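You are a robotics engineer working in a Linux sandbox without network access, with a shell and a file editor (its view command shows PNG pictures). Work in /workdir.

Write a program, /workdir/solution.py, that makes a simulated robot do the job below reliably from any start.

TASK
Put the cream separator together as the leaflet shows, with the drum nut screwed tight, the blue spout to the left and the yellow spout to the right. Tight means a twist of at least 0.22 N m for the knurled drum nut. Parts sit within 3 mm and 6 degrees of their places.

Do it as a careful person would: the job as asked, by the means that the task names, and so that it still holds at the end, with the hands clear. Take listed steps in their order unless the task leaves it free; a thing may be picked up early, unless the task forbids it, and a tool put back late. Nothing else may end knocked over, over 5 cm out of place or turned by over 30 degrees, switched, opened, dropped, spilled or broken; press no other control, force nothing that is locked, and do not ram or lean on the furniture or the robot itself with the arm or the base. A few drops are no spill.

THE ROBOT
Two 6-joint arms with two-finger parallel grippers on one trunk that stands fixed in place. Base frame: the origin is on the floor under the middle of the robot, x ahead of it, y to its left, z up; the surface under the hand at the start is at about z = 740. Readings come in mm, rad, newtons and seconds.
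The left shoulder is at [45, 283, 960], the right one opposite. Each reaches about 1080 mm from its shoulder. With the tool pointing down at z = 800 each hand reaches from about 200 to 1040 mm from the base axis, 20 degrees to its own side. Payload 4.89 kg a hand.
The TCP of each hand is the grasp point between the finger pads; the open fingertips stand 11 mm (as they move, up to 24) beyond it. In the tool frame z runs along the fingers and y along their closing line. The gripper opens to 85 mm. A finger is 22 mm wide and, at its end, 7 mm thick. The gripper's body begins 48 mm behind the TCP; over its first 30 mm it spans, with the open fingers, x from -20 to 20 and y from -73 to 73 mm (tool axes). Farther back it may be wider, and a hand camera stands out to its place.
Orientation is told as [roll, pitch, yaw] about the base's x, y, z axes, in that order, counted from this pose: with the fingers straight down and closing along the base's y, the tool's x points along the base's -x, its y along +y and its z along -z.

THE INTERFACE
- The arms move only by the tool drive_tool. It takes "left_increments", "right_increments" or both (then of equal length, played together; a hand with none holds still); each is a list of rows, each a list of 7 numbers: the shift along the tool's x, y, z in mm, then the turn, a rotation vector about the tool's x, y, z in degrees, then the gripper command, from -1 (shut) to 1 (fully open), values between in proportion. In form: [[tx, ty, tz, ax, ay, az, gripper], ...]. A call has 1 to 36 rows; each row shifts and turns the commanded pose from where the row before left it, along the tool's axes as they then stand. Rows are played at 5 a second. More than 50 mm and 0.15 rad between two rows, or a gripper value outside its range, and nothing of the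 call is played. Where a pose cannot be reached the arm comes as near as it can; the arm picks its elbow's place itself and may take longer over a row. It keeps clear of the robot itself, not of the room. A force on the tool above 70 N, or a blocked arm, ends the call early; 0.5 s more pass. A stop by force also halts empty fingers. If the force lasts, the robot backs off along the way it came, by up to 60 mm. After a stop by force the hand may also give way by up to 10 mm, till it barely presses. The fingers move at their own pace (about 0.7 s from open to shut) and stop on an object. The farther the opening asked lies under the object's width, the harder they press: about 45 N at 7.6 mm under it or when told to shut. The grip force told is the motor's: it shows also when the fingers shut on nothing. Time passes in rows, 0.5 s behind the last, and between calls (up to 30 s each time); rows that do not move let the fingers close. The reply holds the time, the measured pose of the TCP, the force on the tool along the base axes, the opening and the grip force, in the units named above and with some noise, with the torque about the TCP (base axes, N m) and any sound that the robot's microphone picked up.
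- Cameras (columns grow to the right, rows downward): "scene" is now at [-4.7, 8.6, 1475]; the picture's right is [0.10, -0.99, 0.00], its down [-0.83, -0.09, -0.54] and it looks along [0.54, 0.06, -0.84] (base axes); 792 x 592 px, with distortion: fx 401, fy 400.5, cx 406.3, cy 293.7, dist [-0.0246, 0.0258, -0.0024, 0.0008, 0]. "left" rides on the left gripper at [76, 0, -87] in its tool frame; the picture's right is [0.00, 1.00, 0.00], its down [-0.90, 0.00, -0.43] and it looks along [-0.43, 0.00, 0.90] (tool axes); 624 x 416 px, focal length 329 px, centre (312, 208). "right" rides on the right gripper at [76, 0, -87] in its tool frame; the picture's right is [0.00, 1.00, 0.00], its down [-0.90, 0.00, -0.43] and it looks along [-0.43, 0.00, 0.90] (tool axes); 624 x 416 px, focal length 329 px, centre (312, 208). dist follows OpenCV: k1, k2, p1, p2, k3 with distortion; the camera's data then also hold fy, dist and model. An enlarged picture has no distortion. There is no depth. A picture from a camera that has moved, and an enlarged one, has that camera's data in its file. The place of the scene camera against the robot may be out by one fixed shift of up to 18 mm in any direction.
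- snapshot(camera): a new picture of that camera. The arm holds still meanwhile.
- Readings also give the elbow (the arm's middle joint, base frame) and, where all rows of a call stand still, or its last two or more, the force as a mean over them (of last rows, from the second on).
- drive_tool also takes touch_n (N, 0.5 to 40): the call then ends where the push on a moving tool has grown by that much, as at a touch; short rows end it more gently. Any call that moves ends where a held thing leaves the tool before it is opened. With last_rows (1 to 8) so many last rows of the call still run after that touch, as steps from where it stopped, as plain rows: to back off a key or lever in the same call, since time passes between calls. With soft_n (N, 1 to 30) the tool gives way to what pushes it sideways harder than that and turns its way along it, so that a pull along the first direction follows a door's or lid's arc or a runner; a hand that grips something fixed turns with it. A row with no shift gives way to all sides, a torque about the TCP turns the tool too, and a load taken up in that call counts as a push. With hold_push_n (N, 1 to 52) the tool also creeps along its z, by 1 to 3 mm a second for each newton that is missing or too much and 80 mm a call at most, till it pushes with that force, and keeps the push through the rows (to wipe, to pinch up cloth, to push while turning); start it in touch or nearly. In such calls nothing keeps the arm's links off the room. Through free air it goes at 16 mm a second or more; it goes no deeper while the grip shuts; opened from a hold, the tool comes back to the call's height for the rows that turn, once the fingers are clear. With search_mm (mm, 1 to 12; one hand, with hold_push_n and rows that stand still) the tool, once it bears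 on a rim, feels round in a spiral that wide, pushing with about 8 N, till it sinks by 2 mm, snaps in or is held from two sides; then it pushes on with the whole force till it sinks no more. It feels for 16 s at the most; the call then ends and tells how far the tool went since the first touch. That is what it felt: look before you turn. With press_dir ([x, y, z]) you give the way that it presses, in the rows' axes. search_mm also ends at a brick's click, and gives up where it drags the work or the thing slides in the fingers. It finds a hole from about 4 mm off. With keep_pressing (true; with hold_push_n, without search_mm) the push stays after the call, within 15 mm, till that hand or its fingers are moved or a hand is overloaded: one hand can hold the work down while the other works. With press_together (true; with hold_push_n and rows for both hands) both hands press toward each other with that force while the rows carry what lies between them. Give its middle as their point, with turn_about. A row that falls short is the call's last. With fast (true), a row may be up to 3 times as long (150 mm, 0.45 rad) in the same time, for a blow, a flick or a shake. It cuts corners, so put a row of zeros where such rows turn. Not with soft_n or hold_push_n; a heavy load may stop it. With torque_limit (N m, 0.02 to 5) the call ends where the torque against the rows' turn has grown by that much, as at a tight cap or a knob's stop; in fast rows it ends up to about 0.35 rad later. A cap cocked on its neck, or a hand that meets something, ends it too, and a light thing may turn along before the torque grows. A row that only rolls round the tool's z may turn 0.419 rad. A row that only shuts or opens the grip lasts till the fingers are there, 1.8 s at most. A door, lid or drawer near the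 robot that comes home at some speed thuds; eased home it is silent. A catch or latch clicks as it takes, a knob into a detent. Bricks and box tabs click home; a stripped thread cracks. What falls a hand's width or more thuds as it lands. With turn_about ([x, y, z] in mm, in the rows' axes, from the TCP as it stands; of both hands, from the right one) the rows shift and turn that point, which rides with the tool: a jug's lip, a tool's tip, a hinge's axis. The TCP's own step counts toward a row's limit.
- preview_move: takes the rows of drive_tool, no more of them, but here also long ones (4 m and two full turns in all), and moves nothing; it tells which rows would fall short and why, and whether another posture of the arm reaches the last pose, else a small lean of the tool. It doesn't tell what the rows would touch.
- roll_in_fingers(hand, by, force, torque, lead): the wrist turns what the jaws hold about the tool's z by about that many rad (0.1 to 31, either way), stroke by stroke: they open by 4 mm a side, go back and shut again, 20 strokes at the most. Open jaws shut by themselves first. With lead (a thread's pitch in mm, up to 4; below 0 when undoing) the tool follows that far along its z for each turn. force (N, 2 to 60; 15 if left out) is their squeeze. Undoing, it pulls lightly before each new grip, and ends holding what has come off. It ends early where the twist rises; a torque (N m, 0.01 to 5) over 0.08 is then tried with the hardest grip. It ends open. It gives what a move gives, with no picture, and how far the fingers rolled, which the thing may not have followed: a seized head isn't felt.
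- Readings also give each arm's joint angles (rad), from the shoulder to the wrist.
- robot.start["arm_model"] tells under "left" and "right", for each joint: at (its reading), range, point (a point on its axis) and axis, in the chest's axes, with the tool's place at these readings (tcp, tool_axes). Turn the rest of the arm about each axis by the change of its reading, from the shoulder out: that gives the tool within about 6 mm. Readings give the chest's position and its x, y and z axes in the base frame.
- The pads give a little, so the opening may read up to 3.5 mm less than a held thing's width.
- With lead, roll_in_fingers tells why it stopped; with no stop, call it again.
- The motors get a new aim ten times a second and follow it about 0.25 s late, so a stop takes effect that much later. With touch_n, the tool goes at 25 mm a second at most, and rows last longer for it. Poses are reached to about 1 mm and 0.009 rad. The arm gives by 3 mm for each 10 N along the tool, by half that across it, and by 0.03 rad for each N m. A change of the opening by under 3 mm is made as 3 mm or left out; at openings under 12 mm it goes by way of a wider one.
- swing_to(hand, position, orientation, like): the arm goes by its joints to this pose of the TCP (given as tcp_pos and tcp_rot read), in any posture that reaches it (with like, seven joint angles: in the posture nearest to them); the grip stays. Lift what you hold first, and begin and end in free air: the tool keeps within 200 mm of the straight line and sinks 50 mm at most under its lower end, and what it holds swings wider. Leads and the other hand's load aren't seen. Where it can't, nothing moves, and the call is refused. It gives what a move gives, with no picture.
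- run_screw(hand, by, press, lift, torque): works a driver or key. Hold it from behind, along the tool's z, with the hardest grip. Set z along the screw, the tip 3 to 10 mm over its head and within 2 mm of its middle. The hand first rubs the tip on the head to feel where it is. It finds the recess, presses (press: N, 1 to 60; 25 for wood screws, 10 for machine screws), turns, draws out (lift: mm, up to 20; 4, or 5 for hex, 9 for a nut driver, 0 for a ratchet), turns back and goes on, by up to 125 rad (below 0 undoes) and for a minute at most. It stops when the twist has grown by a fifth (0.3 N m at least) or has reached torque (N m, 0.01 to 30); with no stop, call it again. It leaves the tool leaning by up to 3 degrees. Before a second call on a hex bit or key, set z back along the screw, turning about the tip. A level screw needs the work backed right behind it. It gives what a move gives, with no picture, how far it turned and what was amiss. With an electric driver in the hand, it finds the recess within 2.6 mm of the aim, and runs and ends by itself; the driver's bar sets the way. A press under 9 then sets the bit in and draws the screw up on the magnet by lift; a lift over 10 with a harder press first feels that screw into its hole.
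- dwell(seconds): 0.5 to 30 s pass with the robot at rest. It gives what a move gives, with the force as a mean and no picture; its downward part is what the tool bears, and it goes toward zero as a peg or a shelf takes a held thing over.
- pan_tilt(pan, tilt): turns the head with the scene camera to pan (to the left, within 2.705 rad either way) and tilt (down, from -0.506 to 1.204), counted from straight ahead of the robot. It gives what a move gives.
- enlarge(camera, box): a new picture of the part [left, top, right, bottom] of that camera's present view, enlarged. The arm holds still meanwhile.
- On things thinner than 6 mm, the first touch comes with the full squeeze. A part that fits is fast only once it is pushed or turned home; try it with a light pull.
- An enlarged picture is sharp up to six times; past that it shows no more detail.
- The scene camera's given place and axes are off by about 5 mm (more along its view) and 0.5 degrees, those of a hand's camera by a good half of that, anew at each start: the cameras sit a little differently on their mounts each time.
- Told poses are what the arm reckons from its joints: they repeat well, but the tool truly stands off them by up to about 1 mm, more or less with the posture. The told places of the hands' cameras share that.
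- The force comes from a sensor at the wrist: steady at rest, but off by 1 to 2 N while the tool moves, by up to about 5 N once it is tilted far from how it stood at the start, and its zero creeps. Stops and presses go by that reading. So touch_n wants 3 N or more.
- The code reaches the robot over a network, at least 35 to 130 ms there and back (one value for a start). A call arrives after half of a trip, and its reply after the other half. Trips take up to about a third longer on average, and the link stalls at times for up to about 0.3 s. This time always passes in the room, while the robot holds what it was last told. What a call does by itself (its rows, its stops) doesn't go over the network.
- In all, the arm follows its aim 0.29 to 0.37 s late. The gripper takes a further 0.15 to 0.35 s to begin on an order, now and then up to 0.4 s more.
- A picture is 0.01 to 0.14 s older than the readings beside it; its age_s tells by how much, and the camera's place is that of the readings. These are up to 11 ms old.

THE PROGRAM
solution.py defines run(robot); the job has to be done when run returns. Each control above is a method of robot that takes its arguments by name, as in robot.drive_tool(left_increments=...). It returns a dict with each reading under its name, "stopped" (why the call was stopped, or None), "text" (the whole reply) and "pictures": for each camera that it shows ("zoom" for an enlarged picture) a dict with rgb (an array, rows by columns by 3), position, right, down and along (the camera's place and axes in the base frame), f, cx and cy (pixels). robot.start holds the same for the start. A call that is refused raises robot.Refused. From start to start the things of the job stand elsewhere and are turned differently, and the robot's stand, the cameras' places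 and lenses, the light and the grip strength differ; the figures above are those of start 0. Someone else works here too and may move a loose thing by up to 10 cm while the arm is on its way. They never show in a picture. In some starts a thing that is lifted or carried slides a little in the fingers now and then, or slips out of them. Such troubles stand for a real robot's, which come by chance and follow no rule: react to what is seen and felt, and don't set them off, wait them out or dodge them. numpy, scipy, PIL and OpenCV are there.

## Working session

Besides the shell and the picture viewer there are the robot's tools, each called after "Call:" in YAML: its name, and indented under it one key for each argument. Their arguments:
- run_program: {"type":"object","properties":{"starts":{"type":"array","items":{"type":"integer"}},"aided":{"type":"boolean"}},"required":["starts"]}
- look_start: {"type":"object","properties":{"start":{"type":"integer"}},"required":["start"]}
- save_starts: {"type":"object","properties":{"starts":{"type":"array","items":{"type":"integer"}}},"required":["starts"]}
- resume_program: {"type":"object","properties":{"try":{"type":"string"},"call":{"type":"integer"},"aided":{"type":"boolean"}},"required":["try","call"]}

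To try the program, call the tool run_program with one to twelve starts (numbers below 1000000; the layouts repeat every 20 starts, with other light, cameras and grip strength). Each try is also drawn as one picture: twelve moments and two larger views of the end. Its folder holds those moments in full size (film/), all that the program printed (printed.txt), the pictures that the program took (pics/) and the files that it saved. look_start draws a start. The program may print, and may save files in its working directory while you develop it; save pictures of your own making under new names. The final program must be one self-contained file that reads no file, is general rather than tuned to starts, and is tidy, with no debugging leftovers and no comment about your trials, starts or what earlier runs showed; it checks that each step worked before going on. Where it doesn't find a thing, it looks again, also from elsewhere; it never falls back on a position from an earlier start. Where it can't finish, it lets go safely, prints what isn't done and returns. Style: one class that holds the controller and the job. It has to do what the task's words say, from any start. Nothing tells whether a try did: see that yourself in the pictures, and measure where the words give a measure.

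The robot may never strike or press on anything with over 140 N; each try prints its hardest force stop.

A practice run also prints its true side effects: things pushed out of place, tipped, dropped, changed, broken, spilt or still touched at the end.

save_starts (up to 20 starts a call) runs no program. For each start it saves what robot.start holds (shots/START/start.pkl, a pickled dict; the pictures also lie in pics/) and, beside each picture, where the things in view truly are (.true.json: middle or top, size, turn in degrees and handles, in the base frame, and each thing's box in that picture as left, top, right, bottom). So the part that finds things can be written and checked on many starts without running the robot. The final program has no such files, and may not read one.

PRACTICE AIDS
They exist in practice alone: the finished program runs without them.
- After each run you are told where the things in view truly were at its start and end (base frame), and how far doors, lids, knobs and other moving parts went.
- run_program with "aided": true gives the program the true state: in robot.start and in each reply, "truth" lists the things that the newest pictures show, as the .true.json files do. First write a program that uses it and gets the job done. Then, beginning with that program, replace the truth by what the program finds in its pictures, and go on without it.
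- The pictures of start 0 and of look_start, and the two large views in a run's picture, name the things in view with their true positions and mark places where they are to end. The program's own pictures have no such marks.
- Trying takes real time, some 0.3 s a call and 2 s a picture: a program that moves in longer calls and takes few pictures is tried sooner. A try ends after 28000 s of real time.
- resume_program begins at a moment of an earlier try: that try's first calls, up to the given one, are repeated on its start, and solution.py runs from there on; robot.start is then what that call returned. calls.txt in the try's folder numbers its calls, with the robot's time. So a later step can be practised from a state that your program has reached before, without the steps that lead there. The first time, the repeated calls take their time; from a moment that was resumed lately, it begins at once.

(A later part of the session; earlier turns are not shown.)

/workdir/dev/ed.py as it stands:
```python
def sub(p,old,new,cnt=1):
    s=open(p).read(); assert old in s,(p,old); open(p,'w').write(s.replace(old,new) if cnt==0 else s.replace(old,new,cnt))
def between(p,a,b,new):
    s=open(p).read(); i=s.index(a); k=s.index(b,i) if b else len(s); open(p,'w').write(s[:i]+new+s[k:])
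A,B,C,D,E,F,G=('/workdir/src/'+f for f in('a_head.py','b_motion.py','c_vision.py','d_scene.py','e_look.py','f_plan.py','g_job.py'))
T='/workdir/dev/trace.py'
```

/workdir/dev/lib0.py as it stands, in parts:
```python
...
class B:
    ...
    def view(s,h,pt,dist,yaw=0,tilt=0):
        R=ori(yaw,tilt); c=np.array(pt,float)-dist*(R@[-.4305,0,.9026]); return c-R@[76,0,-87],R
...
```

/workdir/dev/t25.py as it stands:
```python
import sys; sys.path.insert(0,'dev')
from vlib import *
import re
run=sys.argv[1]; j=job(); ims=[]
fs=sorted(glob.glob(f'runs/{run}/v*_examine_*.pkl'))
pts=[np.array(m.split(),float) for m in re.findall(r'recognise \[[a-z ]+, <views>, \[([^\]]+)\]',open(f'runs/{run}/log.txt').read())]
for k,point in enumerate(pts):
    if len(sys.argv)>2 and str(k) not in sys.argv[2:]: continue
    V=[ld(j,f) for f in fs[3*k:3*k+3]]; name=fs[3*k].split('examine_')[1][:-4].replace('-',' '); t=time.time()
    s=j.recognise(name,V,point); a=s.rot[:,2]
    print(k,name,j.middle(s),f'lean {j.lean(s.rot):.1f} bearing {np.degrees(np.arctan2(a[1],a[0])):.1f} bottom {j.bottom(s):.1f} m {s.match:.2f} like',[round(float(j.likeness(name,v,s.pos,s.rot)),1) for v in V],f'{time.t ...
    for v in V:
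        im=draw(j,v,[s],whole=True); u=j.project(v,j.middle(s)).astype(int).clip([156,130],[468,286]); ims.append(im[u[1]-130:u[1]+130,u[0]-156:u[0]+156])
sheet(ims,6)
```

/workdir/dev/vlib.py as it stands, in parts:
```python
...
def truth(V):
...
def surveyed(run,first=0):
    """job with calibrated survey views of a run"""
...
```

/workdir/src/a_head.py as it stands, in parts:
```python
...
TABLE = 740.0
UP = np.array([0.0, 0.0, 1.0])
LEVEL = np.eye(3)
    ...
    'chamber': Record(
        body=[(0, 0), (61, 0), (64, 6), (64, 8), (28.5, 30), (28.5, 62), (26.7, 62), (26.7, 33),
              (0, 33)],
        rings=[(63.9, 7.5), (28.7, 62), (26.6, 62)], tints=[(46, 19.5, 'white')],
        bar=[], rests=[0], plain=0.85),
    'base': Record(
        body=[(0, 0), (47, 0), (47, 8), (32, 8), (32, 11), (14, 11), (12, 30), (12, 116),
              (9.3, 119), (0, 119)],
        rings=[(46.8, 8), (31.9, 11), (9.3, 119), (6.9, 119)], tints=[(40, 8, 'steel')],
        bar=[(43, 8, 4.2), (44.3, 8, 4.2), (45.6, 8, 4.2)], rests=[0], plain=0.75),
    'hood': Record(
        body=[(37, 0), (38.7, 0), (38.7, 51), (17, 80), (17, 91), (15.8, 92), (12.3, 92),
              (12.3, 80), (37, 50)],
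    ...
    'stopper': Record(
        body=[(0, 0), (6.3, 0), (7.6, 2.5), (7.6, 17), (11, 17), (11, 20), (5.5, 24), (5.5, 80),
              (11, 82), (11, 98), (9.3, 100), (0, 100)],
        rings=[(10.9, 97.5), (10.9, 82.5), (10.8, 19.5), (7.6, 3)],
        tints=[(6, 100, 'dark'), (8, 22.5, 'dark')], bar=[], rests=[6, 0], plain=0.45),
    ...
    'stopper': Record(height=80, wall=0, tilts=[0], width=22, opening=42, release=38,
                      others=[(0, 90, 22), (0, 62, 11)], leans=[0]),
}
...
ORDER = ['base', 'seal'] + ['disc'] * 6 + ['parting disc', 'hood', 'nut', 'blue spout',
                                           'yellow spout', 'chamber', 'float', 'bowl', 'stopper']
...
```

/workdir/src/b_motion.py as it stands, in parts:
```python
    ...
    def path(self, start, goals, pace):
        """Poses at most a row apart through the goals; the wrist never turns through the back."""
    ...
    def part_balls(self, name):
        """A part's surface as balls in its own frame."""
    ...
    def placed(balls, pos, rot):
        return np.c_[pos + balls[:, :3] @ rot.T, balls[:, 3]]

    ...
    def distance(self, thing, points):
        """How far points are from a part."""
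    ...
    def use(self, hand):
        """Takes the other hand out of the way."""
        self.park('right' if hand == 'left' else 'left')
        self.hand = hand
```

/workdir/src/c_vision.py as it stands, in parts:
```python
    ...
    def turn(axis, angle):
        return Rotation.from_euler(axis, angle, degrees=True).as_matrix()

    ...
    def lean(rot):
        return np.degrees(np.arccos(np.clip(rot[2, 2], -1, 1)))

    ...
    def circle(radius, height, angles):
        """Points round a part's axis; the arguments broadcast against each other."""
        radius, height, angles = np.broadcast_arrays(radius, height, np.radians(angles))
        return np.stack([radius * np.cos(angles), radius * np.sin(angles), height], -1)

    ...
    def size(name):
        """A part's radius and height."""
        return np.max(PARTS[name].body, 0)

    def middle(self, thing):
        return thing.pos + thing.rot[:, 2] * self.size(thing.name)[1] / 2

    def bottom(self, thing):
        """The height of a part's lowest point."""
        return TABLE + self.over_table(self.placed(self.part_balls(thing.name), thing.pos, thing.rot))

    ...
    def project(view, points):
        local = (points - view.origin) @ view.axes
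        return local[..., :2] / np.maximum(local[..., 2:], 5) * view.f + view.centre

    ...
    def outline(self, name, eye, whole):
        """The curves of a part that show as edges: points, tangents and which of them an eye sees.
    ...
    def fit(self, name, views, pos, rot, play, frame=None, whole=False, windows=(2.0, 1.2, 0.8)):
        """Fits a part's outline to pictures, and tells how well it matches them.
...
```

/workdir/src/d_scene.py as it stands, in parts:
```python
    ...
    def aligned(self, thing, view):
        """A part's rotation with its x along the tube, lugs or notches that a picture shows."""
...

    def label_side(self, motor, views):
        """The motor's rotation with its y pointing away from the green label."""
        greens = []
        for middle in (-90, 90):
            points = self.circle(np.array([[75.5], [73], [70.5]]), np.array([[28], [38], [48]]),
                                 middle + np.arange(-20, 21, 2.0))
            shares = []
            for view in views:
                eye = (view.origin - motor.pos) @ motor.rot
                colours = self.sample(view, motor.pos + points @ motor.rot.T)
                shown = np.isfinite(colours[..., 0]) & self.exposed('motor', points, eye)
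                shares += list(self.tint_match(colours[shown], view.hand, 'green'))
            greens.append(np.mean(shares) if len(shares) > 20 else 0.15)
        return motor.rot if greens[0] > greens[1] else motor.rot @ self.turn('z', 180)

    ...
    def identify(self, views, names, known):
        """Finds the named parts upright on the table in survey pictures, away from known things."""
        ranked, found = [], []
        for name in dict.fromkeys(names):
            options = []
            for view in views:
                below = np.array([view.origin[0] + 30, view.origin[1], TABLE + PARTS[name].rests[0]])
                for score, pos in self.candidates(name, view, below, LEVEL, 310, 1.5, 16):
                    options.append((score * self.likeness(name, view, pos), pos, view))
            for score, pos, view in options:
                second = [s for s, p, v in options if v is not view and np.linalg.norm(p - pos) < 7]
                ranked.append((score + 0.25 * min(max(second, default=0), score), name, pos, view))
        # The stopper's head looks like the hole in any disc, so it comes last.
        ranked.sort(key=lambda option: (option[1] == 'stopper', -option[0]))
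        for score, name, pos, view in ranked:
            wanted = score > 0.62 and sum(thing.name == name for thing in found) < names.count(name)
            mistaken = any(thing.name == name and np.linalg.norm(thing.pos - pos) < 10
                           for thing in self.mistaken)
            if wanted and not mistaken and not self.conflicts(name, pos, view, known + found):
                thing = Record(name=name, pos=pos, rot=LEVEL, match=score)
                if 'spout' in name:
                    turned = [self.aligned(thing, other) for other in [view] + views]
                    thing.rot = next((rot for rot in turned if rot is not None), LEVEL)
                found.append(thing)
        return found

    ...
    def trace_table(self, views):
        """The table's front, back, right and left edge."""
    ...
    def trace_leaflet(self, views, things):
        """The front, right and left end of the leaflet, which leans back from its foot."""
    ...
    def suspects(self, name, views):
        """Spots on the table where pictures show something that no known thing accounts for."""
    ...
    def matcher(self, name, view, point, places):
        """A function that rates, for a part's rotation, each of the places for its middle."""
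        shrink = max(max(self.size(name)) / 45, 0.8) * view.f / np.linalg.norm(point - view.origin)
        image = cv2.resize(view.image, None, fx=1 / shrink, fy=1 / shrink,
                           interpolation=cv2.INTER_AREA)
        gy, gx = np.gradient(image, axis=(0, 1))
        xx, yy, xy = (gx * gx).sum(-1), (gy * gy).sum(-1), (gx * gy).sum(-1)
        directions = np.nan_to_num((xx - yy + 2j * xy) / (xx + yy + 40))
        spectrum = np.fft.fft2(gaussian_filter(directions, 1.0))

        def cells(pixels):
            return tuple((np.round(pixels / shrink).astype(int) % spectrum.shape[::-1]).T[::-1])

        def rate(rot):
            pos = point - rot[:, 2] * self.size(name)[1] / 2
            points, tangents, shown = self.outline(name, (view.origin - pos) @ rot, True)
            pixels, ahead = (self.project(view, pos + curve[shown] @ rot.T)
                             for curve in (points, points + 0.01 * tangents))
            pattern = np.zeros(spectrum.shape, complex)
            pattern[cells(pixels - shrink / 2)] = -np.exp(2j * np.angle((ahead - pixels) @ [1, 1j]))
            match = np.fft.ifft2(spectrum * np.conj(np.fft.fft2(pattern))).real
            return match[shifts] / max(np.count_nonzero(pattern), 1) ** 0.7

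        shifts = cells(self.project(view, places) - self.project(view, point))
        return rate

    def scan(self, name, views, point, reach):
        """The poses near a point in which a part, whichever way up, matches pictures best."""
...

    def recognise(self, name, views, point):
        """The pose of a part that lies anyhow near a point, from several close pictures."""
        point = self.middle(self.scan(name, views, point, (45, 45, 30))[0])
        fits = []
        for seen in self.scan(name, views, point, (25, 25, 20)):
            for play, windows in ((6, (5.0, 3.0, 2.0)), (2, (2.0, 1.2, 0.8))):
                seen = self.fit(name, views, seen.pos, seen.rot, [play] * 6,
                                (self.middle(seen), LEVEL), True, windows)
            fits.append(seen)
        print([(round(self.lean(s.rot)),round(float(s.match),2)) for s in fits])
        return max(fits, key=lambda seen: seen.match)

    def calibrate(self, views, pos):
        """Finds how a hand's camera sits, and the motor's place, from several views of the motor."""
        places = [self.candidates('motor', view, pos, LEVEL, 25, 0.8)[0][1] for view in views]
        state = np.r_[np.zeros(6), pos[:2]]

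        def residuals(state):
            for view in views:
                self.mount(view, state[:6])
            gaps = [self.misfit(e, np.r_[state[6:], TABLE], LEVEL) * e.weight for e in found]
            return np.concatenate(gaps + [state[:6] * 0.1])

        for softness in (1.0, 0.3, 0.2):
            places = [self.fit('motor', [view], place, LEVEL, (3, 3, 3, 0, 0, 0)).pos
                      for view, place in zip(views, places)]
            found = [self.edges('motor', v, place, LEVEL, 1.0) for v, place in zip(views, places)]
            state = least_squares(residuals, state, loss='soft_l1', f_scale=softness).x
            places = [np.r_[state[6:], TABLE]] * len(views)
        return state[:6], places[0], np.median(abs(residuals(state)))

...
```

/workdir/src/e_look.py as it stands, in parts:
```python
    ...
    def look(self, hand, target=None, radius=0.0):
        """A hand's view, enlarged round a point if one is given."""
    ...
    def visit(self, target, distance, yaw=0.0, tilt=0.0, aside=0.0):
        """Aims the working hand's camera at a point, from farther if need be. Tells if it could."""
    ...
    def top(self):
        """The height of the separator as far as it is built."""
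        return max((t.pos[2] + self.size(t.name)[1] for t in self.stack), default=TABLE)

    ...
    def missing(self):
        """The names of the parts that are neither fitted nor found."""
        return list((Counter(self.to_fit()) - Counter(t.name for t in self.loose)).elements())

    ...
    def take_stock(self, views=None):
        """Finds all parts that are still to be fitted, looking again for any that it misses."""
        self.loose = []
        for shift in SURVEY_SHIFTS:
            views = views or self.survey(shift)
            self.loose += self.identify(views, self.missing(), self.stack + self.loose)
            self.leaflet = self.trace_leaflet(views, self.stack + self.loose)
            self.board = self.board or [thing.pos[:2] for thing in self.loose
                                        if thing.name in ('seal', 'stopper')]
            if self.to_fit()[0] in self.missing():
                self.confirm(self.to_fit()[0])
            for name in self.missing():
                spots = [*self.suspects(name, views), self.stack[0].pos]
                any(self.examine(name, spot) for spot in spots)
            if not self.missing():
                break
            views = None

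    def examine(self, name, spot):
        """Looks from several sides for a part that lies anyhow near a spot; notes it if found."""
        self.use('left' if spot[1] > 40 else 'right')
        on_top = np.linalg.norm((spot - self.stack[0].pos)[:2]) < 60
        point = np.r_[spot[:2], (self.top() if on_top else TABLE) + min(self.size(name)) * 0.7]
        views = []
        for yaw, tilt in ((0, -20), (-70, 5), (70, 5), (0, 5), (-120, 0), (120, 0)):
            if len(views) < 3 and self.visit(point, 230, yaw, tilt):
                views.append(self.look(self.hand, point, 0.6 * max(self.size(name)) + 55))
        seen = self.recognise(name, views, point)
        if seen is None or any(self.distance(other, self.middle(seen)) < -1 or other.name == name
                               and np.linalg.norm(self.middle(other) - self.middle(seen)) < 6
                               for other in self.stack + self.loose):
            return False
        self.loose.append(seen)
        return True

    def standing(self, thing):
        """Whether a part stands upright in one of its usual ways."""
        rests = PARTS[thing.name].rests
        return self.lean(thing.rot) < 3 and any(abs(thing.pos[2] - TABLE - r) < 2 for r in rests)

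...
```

View /workdir/t.png

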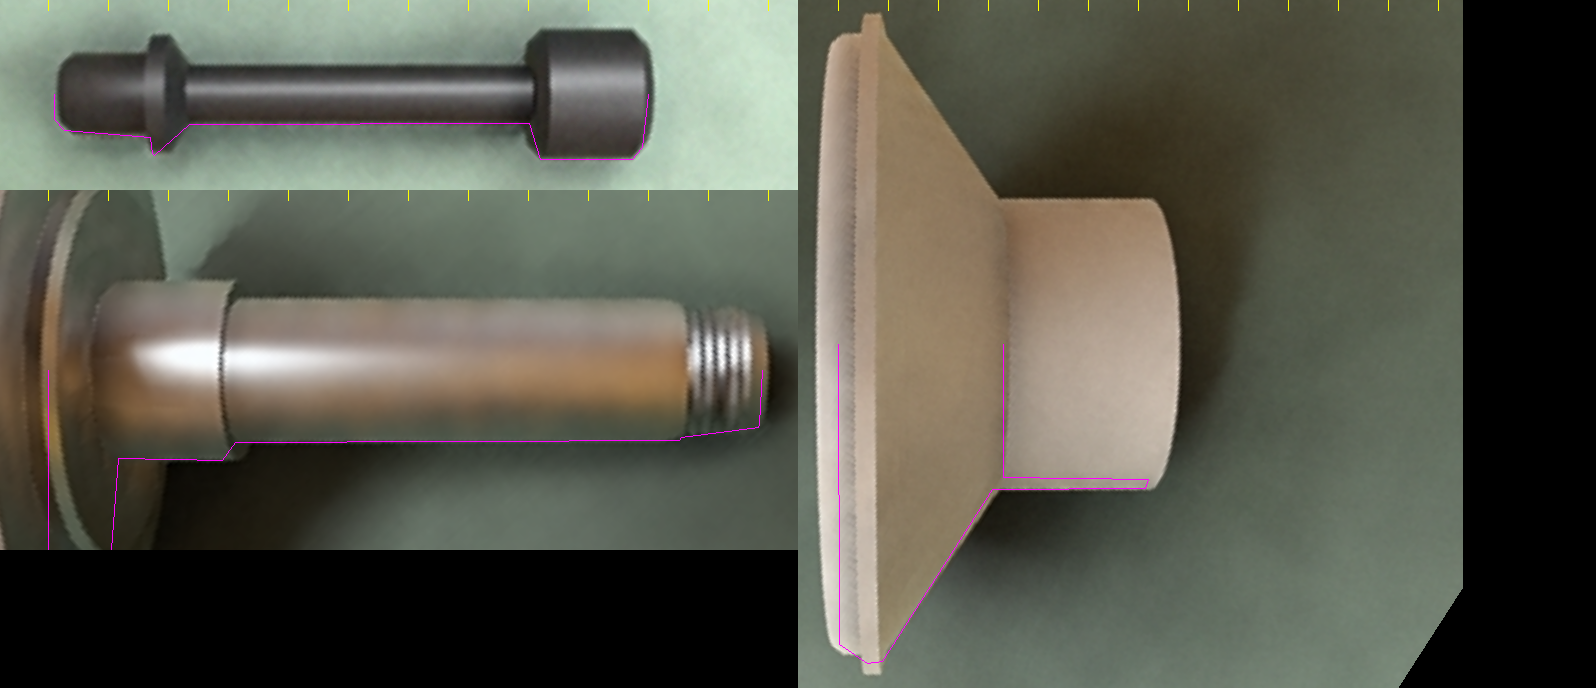

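```bash
cd /workdir && cat > /tmp/e.py <<'E'
import sys; sys.path.insert(0,'dev')
from ed import *
between(A,"        body=[(0, 0), (61, 0), (64, 6), (64, 8), (28.5, 30)","        rings=[(63.9, 7.5)","""        body=[(58.5, 0), (60.5, 0), (60.5, 6), (64, 6), (64, 8.5), (28.7, 30.7), (28.7, 62),
              (26.7, 62), (26.7, 33), (0, 33), (0, 28), (27, 28), (58.5, 8)],
""")
between(A,"        body=[(0, 0), (47, 0), (47, 8)","        rings=[(46.8, 8)","""        body=[(0, 0), (46.8, 0), (46.8, 8), (32, 8), (32, 11), (15, 11), (15, 29.5), (11.8, 29.5),
              (11.8, 105), (10.3, 105.5), (10.3, 117.5), (9.2, 119), (0, 119)],
""")
between(A,"        body=[(0, 0), (6.3, 0)","        rings=[(10.9, 97.5)","""        body=[(0, 1), (5.5, 1), (7, 3), (7, 17), (10, 17), (10, 19.5), (4.9, 23.5), (4.9, 80),
              (9, 80), (10.8, 82), (10.8, 97.5), (9, 99.5), (0, 99.5)],
""")
sub(A,"""(38.7, 51), (17, 80), (17, 91), (15.8, 92), (12.3, 92),""","""(38.7, 51), (17, 80), (17, 91), (15.8, 92), (12.3, 92),""")
sub(A,"(0, 62, 11)]","(0, 62, 9.8)]")
sub(D,"""        directions = np.nan_to_num((xx - yy + 2j * xy) / (xx + yy + 40))
""","""        directions = np.nan_to_num((xx - yy + 2j * xy) / (xx + yy + 40))
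        known = np.zeros(directions.shape, np.uint8)
        for thing in self.stack + self.loose:
            points, _, shown = self.outline(thing.name, (view.origin - thing.pos) @ thing.rot, False)
            for pixel in self.project(view, thing.pos + points[shown] @ thing.rot.T) / shrink:
                cv2.circle(known, np.int32(pixel), 1, 1, -1)
        directions[known > 0] *= 0.3
""")
between(D,"    def recognise(","    def calibrate(",'''    def overlaps(self, thing):
        """Whether a part at this pose would be a known thing over again, or stick in one."""
        points = self.placed(self.part_balls(thing.name), thing.pos, thing.rot)[:, :3]
        gaps = np.min([self.distance(other, points) for other in self.stack + self.loose], 0)
        return np.median(gaps) < 1.2 or np.percentile(gaps, 10) < -2 or self.bottom(thing) < TABLE - 5

    def recognise(self, name, views, point):
        """The pose of a part that lies anyhow near a point, from several close pictures, or None."""
        point = self.middle(self.scan(name, views, point, (45, 45, 30))[0])
        fits = []
        for seen in self.scan(name, views, point, (25, 25, 20)):
            for play, windows in ((6, (5.0, 3.0, 2.0)), (2, (2.0, 1.2, 0.8))):
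                seen = self.fit(name, views, seen.pos, seen.rot, [play] * 6,
                                (self.middle(seen), LEVEL), True, windows)
            fits += [seen] if seen.match > 0.55 and not self.overlaps(seen) else []
        if not fits:
            return None
        seen = max(fits, key=lambda seen: seen.match)
        if name in ('nut', 'seal') and self.lean(seen.rot) > 100:
            seen.pos, seen.rot = 2 * self.middle(seen) - seen.pos, seen.rot @ self.turn('x', 180)
        if 'spout' in name:
            seen.rot = self.along_tube(seen, views)
        if self.bottom(seen) < TABLE + 1.5:
            seen.pos[2] += TABLE - self.bottom(seen)
        return seen

''')
sub(D,"""                    turned = [self.aligned(thing, other) for other in [view] + views]
                    thing.rot = next((rot for rot in turned if rot is not None), LEVEL)
""","""                    thing.rot = self.along_tube(thing, [view] + views)
""")
sub(D,"    def label_side(",'''    def along_tube(self, spout, views):
        """A spout's rotation by the first view that shows its tube."""
        turns = (self.aligned(spout, view) for view in views)
        return next((rot for rot in turns if rot is not None), spout.rot)

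    def label_side(''')
between(E,"            for name in self.missing():","            if not self.missing():",'''            for name in self.missing():
                spots = [*self.suspects(name, views)]
                spots += [np.r_[self.stack[0].pos[:2], self.top() - down] for down in (0, 75)]
                any(self.examine(name, spot + 0.7 * min(self.size(name)) * UP) for spot in spots)
''')
between(E,"    def examine(","    def standing(",'''    def examine(self, name, point):
        """Looks from several sides for a part that lies anyhow near a point; notes it if found."""
        self.use('left' if point[1] > 40 else 'right')
        views = []
        for yaw, tilt in ((0, -20), (-70, 5), (70, 5), (0, 5), (-120, 0), (120, 0), (0, 25)):
            if len(views) < 3 and self.visit(point, 230, yaw, tilt):
                views.append(self.look(self.hand, point, 0.6 * max(self.size(name)) + 55))
        seen = self.recognise(name, views, point) if len(views) > 1 else None
        self.loose += [seen] if seen else []
        return seen is not None

''')
E
python3 /tmp/e.py; cat src/*.py | sed -n 858,864p >/dev/null; python3 -W error dev/t25.py 023_start0 2>&1 | tail -8; cat > dev/t27.py <<'E'
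import sys; sys.path.insert(0,'dev')
from vlib import *
run,first=sys.argv[1],int(sys.argv[2])
j,V=surveyed(run,first); T=truth(V); j.edges_of_table=j.trace_table(V)
j.stack=j.identify(V,['motor'],[]); j.loose=j.identify(V,ORDER,j.stack); j.leaflet=j.trace_leaflet(V,j.stack+j.loose)
j.board=V[0].p.get('board') or [t.pos[:2] for t in j.loose if t.name=='seal']+[np.array([280,263.])]
for f in j.loose:
    e=min([(np.linalg.norm(f.pos[:2]-c),n,y['tilt']) for n,c,y in T]); print(f"{f.name[:4]}:{f.match:.2f}"+(f"!!{f.pos[:2].round()}{e[1:]}" if e[1]!=f.name or e[0]>6 or e[2]>3 else ''),end=' ')
print(); print([(n,c.tolist(),t['tilt']) for n,c,t in T if t['tilt']>3])
for n in j.missing(): t=time.time(); print(n,j.suspects(n,V)[:,:2].tolist(),round(time.time()-t,1))
E
python3 dev/t27.py 023_start0 8;python3 dev/t27.py 022_start0 8; python3 dev/t27.py 022_start5 8
```

```text
ResourceWarning: unclosed file <_io.BufferedReader name='runs/023_start0/v041_examine_float.pkl'>
Traceback (most recent call last):
  File "/workdir/dev/t25.py", line 10, in <module>
    s=j.recognise(name,V,point); a=s.rot[:,2]
  File "<string>", line 916, in recognise
  File "<string>", line 895, in scan
  File "<string>", line 866, in matcher
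RuntimeWarning: invalid value encountered in divide
seal:1.39 disc:1.34 disc:1.34 disc:1.33 disc:1.33 blue:1.33 disc:1.31 disc:1.28 yell:1.23 bowl:1.18 part:0.67 base:0.63!![ 521. -289.]('disc', 0) stop:0.65!![456. 516.]('bowl', 0) 
[('base', [318.0, -56.0], 108), ('hood', [420.0, -385.0], 118), ('chamber', [580.0, 286.0], 124), ('float', [436.0, 259.0], 90)]
hood [[301.0, -30.0], [597.0, 298.0], [425.0, -402.0], [405.0, 558.0]] 0.2
nut [[521.0, -58.0], [313.0, -46.0], [397.0, 566.0], [621.0, 314.0]] 0.2
chamber [[301.0, -26.0], [597.0, 306.0], [433.0, -394.0], [521.0, -54.0]] 0.2
float [[521.0, -58.0], [441.0, 254.0], [309.0, -42.0], [453.0, -398.0]] 0.2
seal:1.41 disc:1.33 blue:1.33 disc:1.32 nut:1.30!![474. -75.]('disc', 0) disc:1.29 cham:1.26 bowl:1.21 base:1.11 hood:0.93 disc:0.92!![ 556. -349.]('disc', 23) part:0.88 yell:0.71!![ 387. -245.]('yellow spout', 180) stop:1.46!![406. 234.]('seal', 0) 
[('disc', [556.0, -352.0], 23), ('disc', [586.0, -463.0], 180), ('yellow spout', [386.9293574575349, -240.97706226142037], 180), ('float', [459.0, 382.0], 90)]
disc [[594.0, -474.0], [462.0, 378.0], [626.0, 534.0], [262.0, -266.0]] 0.2
disc [[594.0, -474.0], [462.0, 378.0], [626.0, 534.0], [262.0, -266.0]] 0.2
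float [[450.0, 378.0], [590.0, -474.0], [634.0, 538.0], [262.0, -266.0]] 0.2
seal:1.40 blue:1.35 disc:1.33 yell:1.33 disc:1.31 disc:1.31 disc:1.30 disc:1.30 disc:1.29 nut:1.28!![385. 136.]('seal', 0) floa:1.26 cham:1.25 base:1.16 hood:0.98 bowl:0.94 part:0.66!![ 427. -282.]('parting disc', 180) stop:1.35!![403. 280.]('seal', 0) 
[('parting disc', [430.0, -279.0], 180)]
```

```bash
cd /workdir && ls && ls src dev runs && wc -l src/*
```

```text
__pycache__
dev
pics
runs
shots
solution.py
src
src_v1
start0
t.png
t0.png
t1.png
dev:
build.sh
cal0.pkl
cal1.pkl
drop.py
e1.py
e2.py
e3.py
e4.py
e5.py
e6.py
e7.py
e8.py
ed.py
geo.py
lib0.py
mont.py
refine.py
t1.py
t10.py
t11.py
t12.py
t2.py
t20.py
t21.py
t22.py
t23.py
t24.py
t25.py
t26.py
t27.py
t3.py
t4.py
t5.py
t6.py
t7.py
t8.py
t9.py
tip.py
trace.py
vlib.py

runs:
001_start0
003_start0
004_start0
005_start0
006_start0
007_start0
008_start0
009_start0
010_start0
011_start2
011_start8
012_start102
012_start107
012_start108
013_start108
014_start0
015_start0
016_start0
017_start0
018_start0
018_start2
018_start7
019_start1
019_start3
019_start4
019_start5
019_start6
019_start8
020_start1
021_start0
021_start5
022_start0
022_start5
023_start0

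src:
a_head.py
b_motion.py
c_vision.py
d_scene.py
e_look.py
f_plan.py
g_job.py
  177 src/a_head.py
  261 src/b_motion.py
  243 src/c_vision.py
  271 src/d_scene.py
  191 src/e_look.py
  195 src/f_plan.py
  310 src/g_job.py
 1648 total
```

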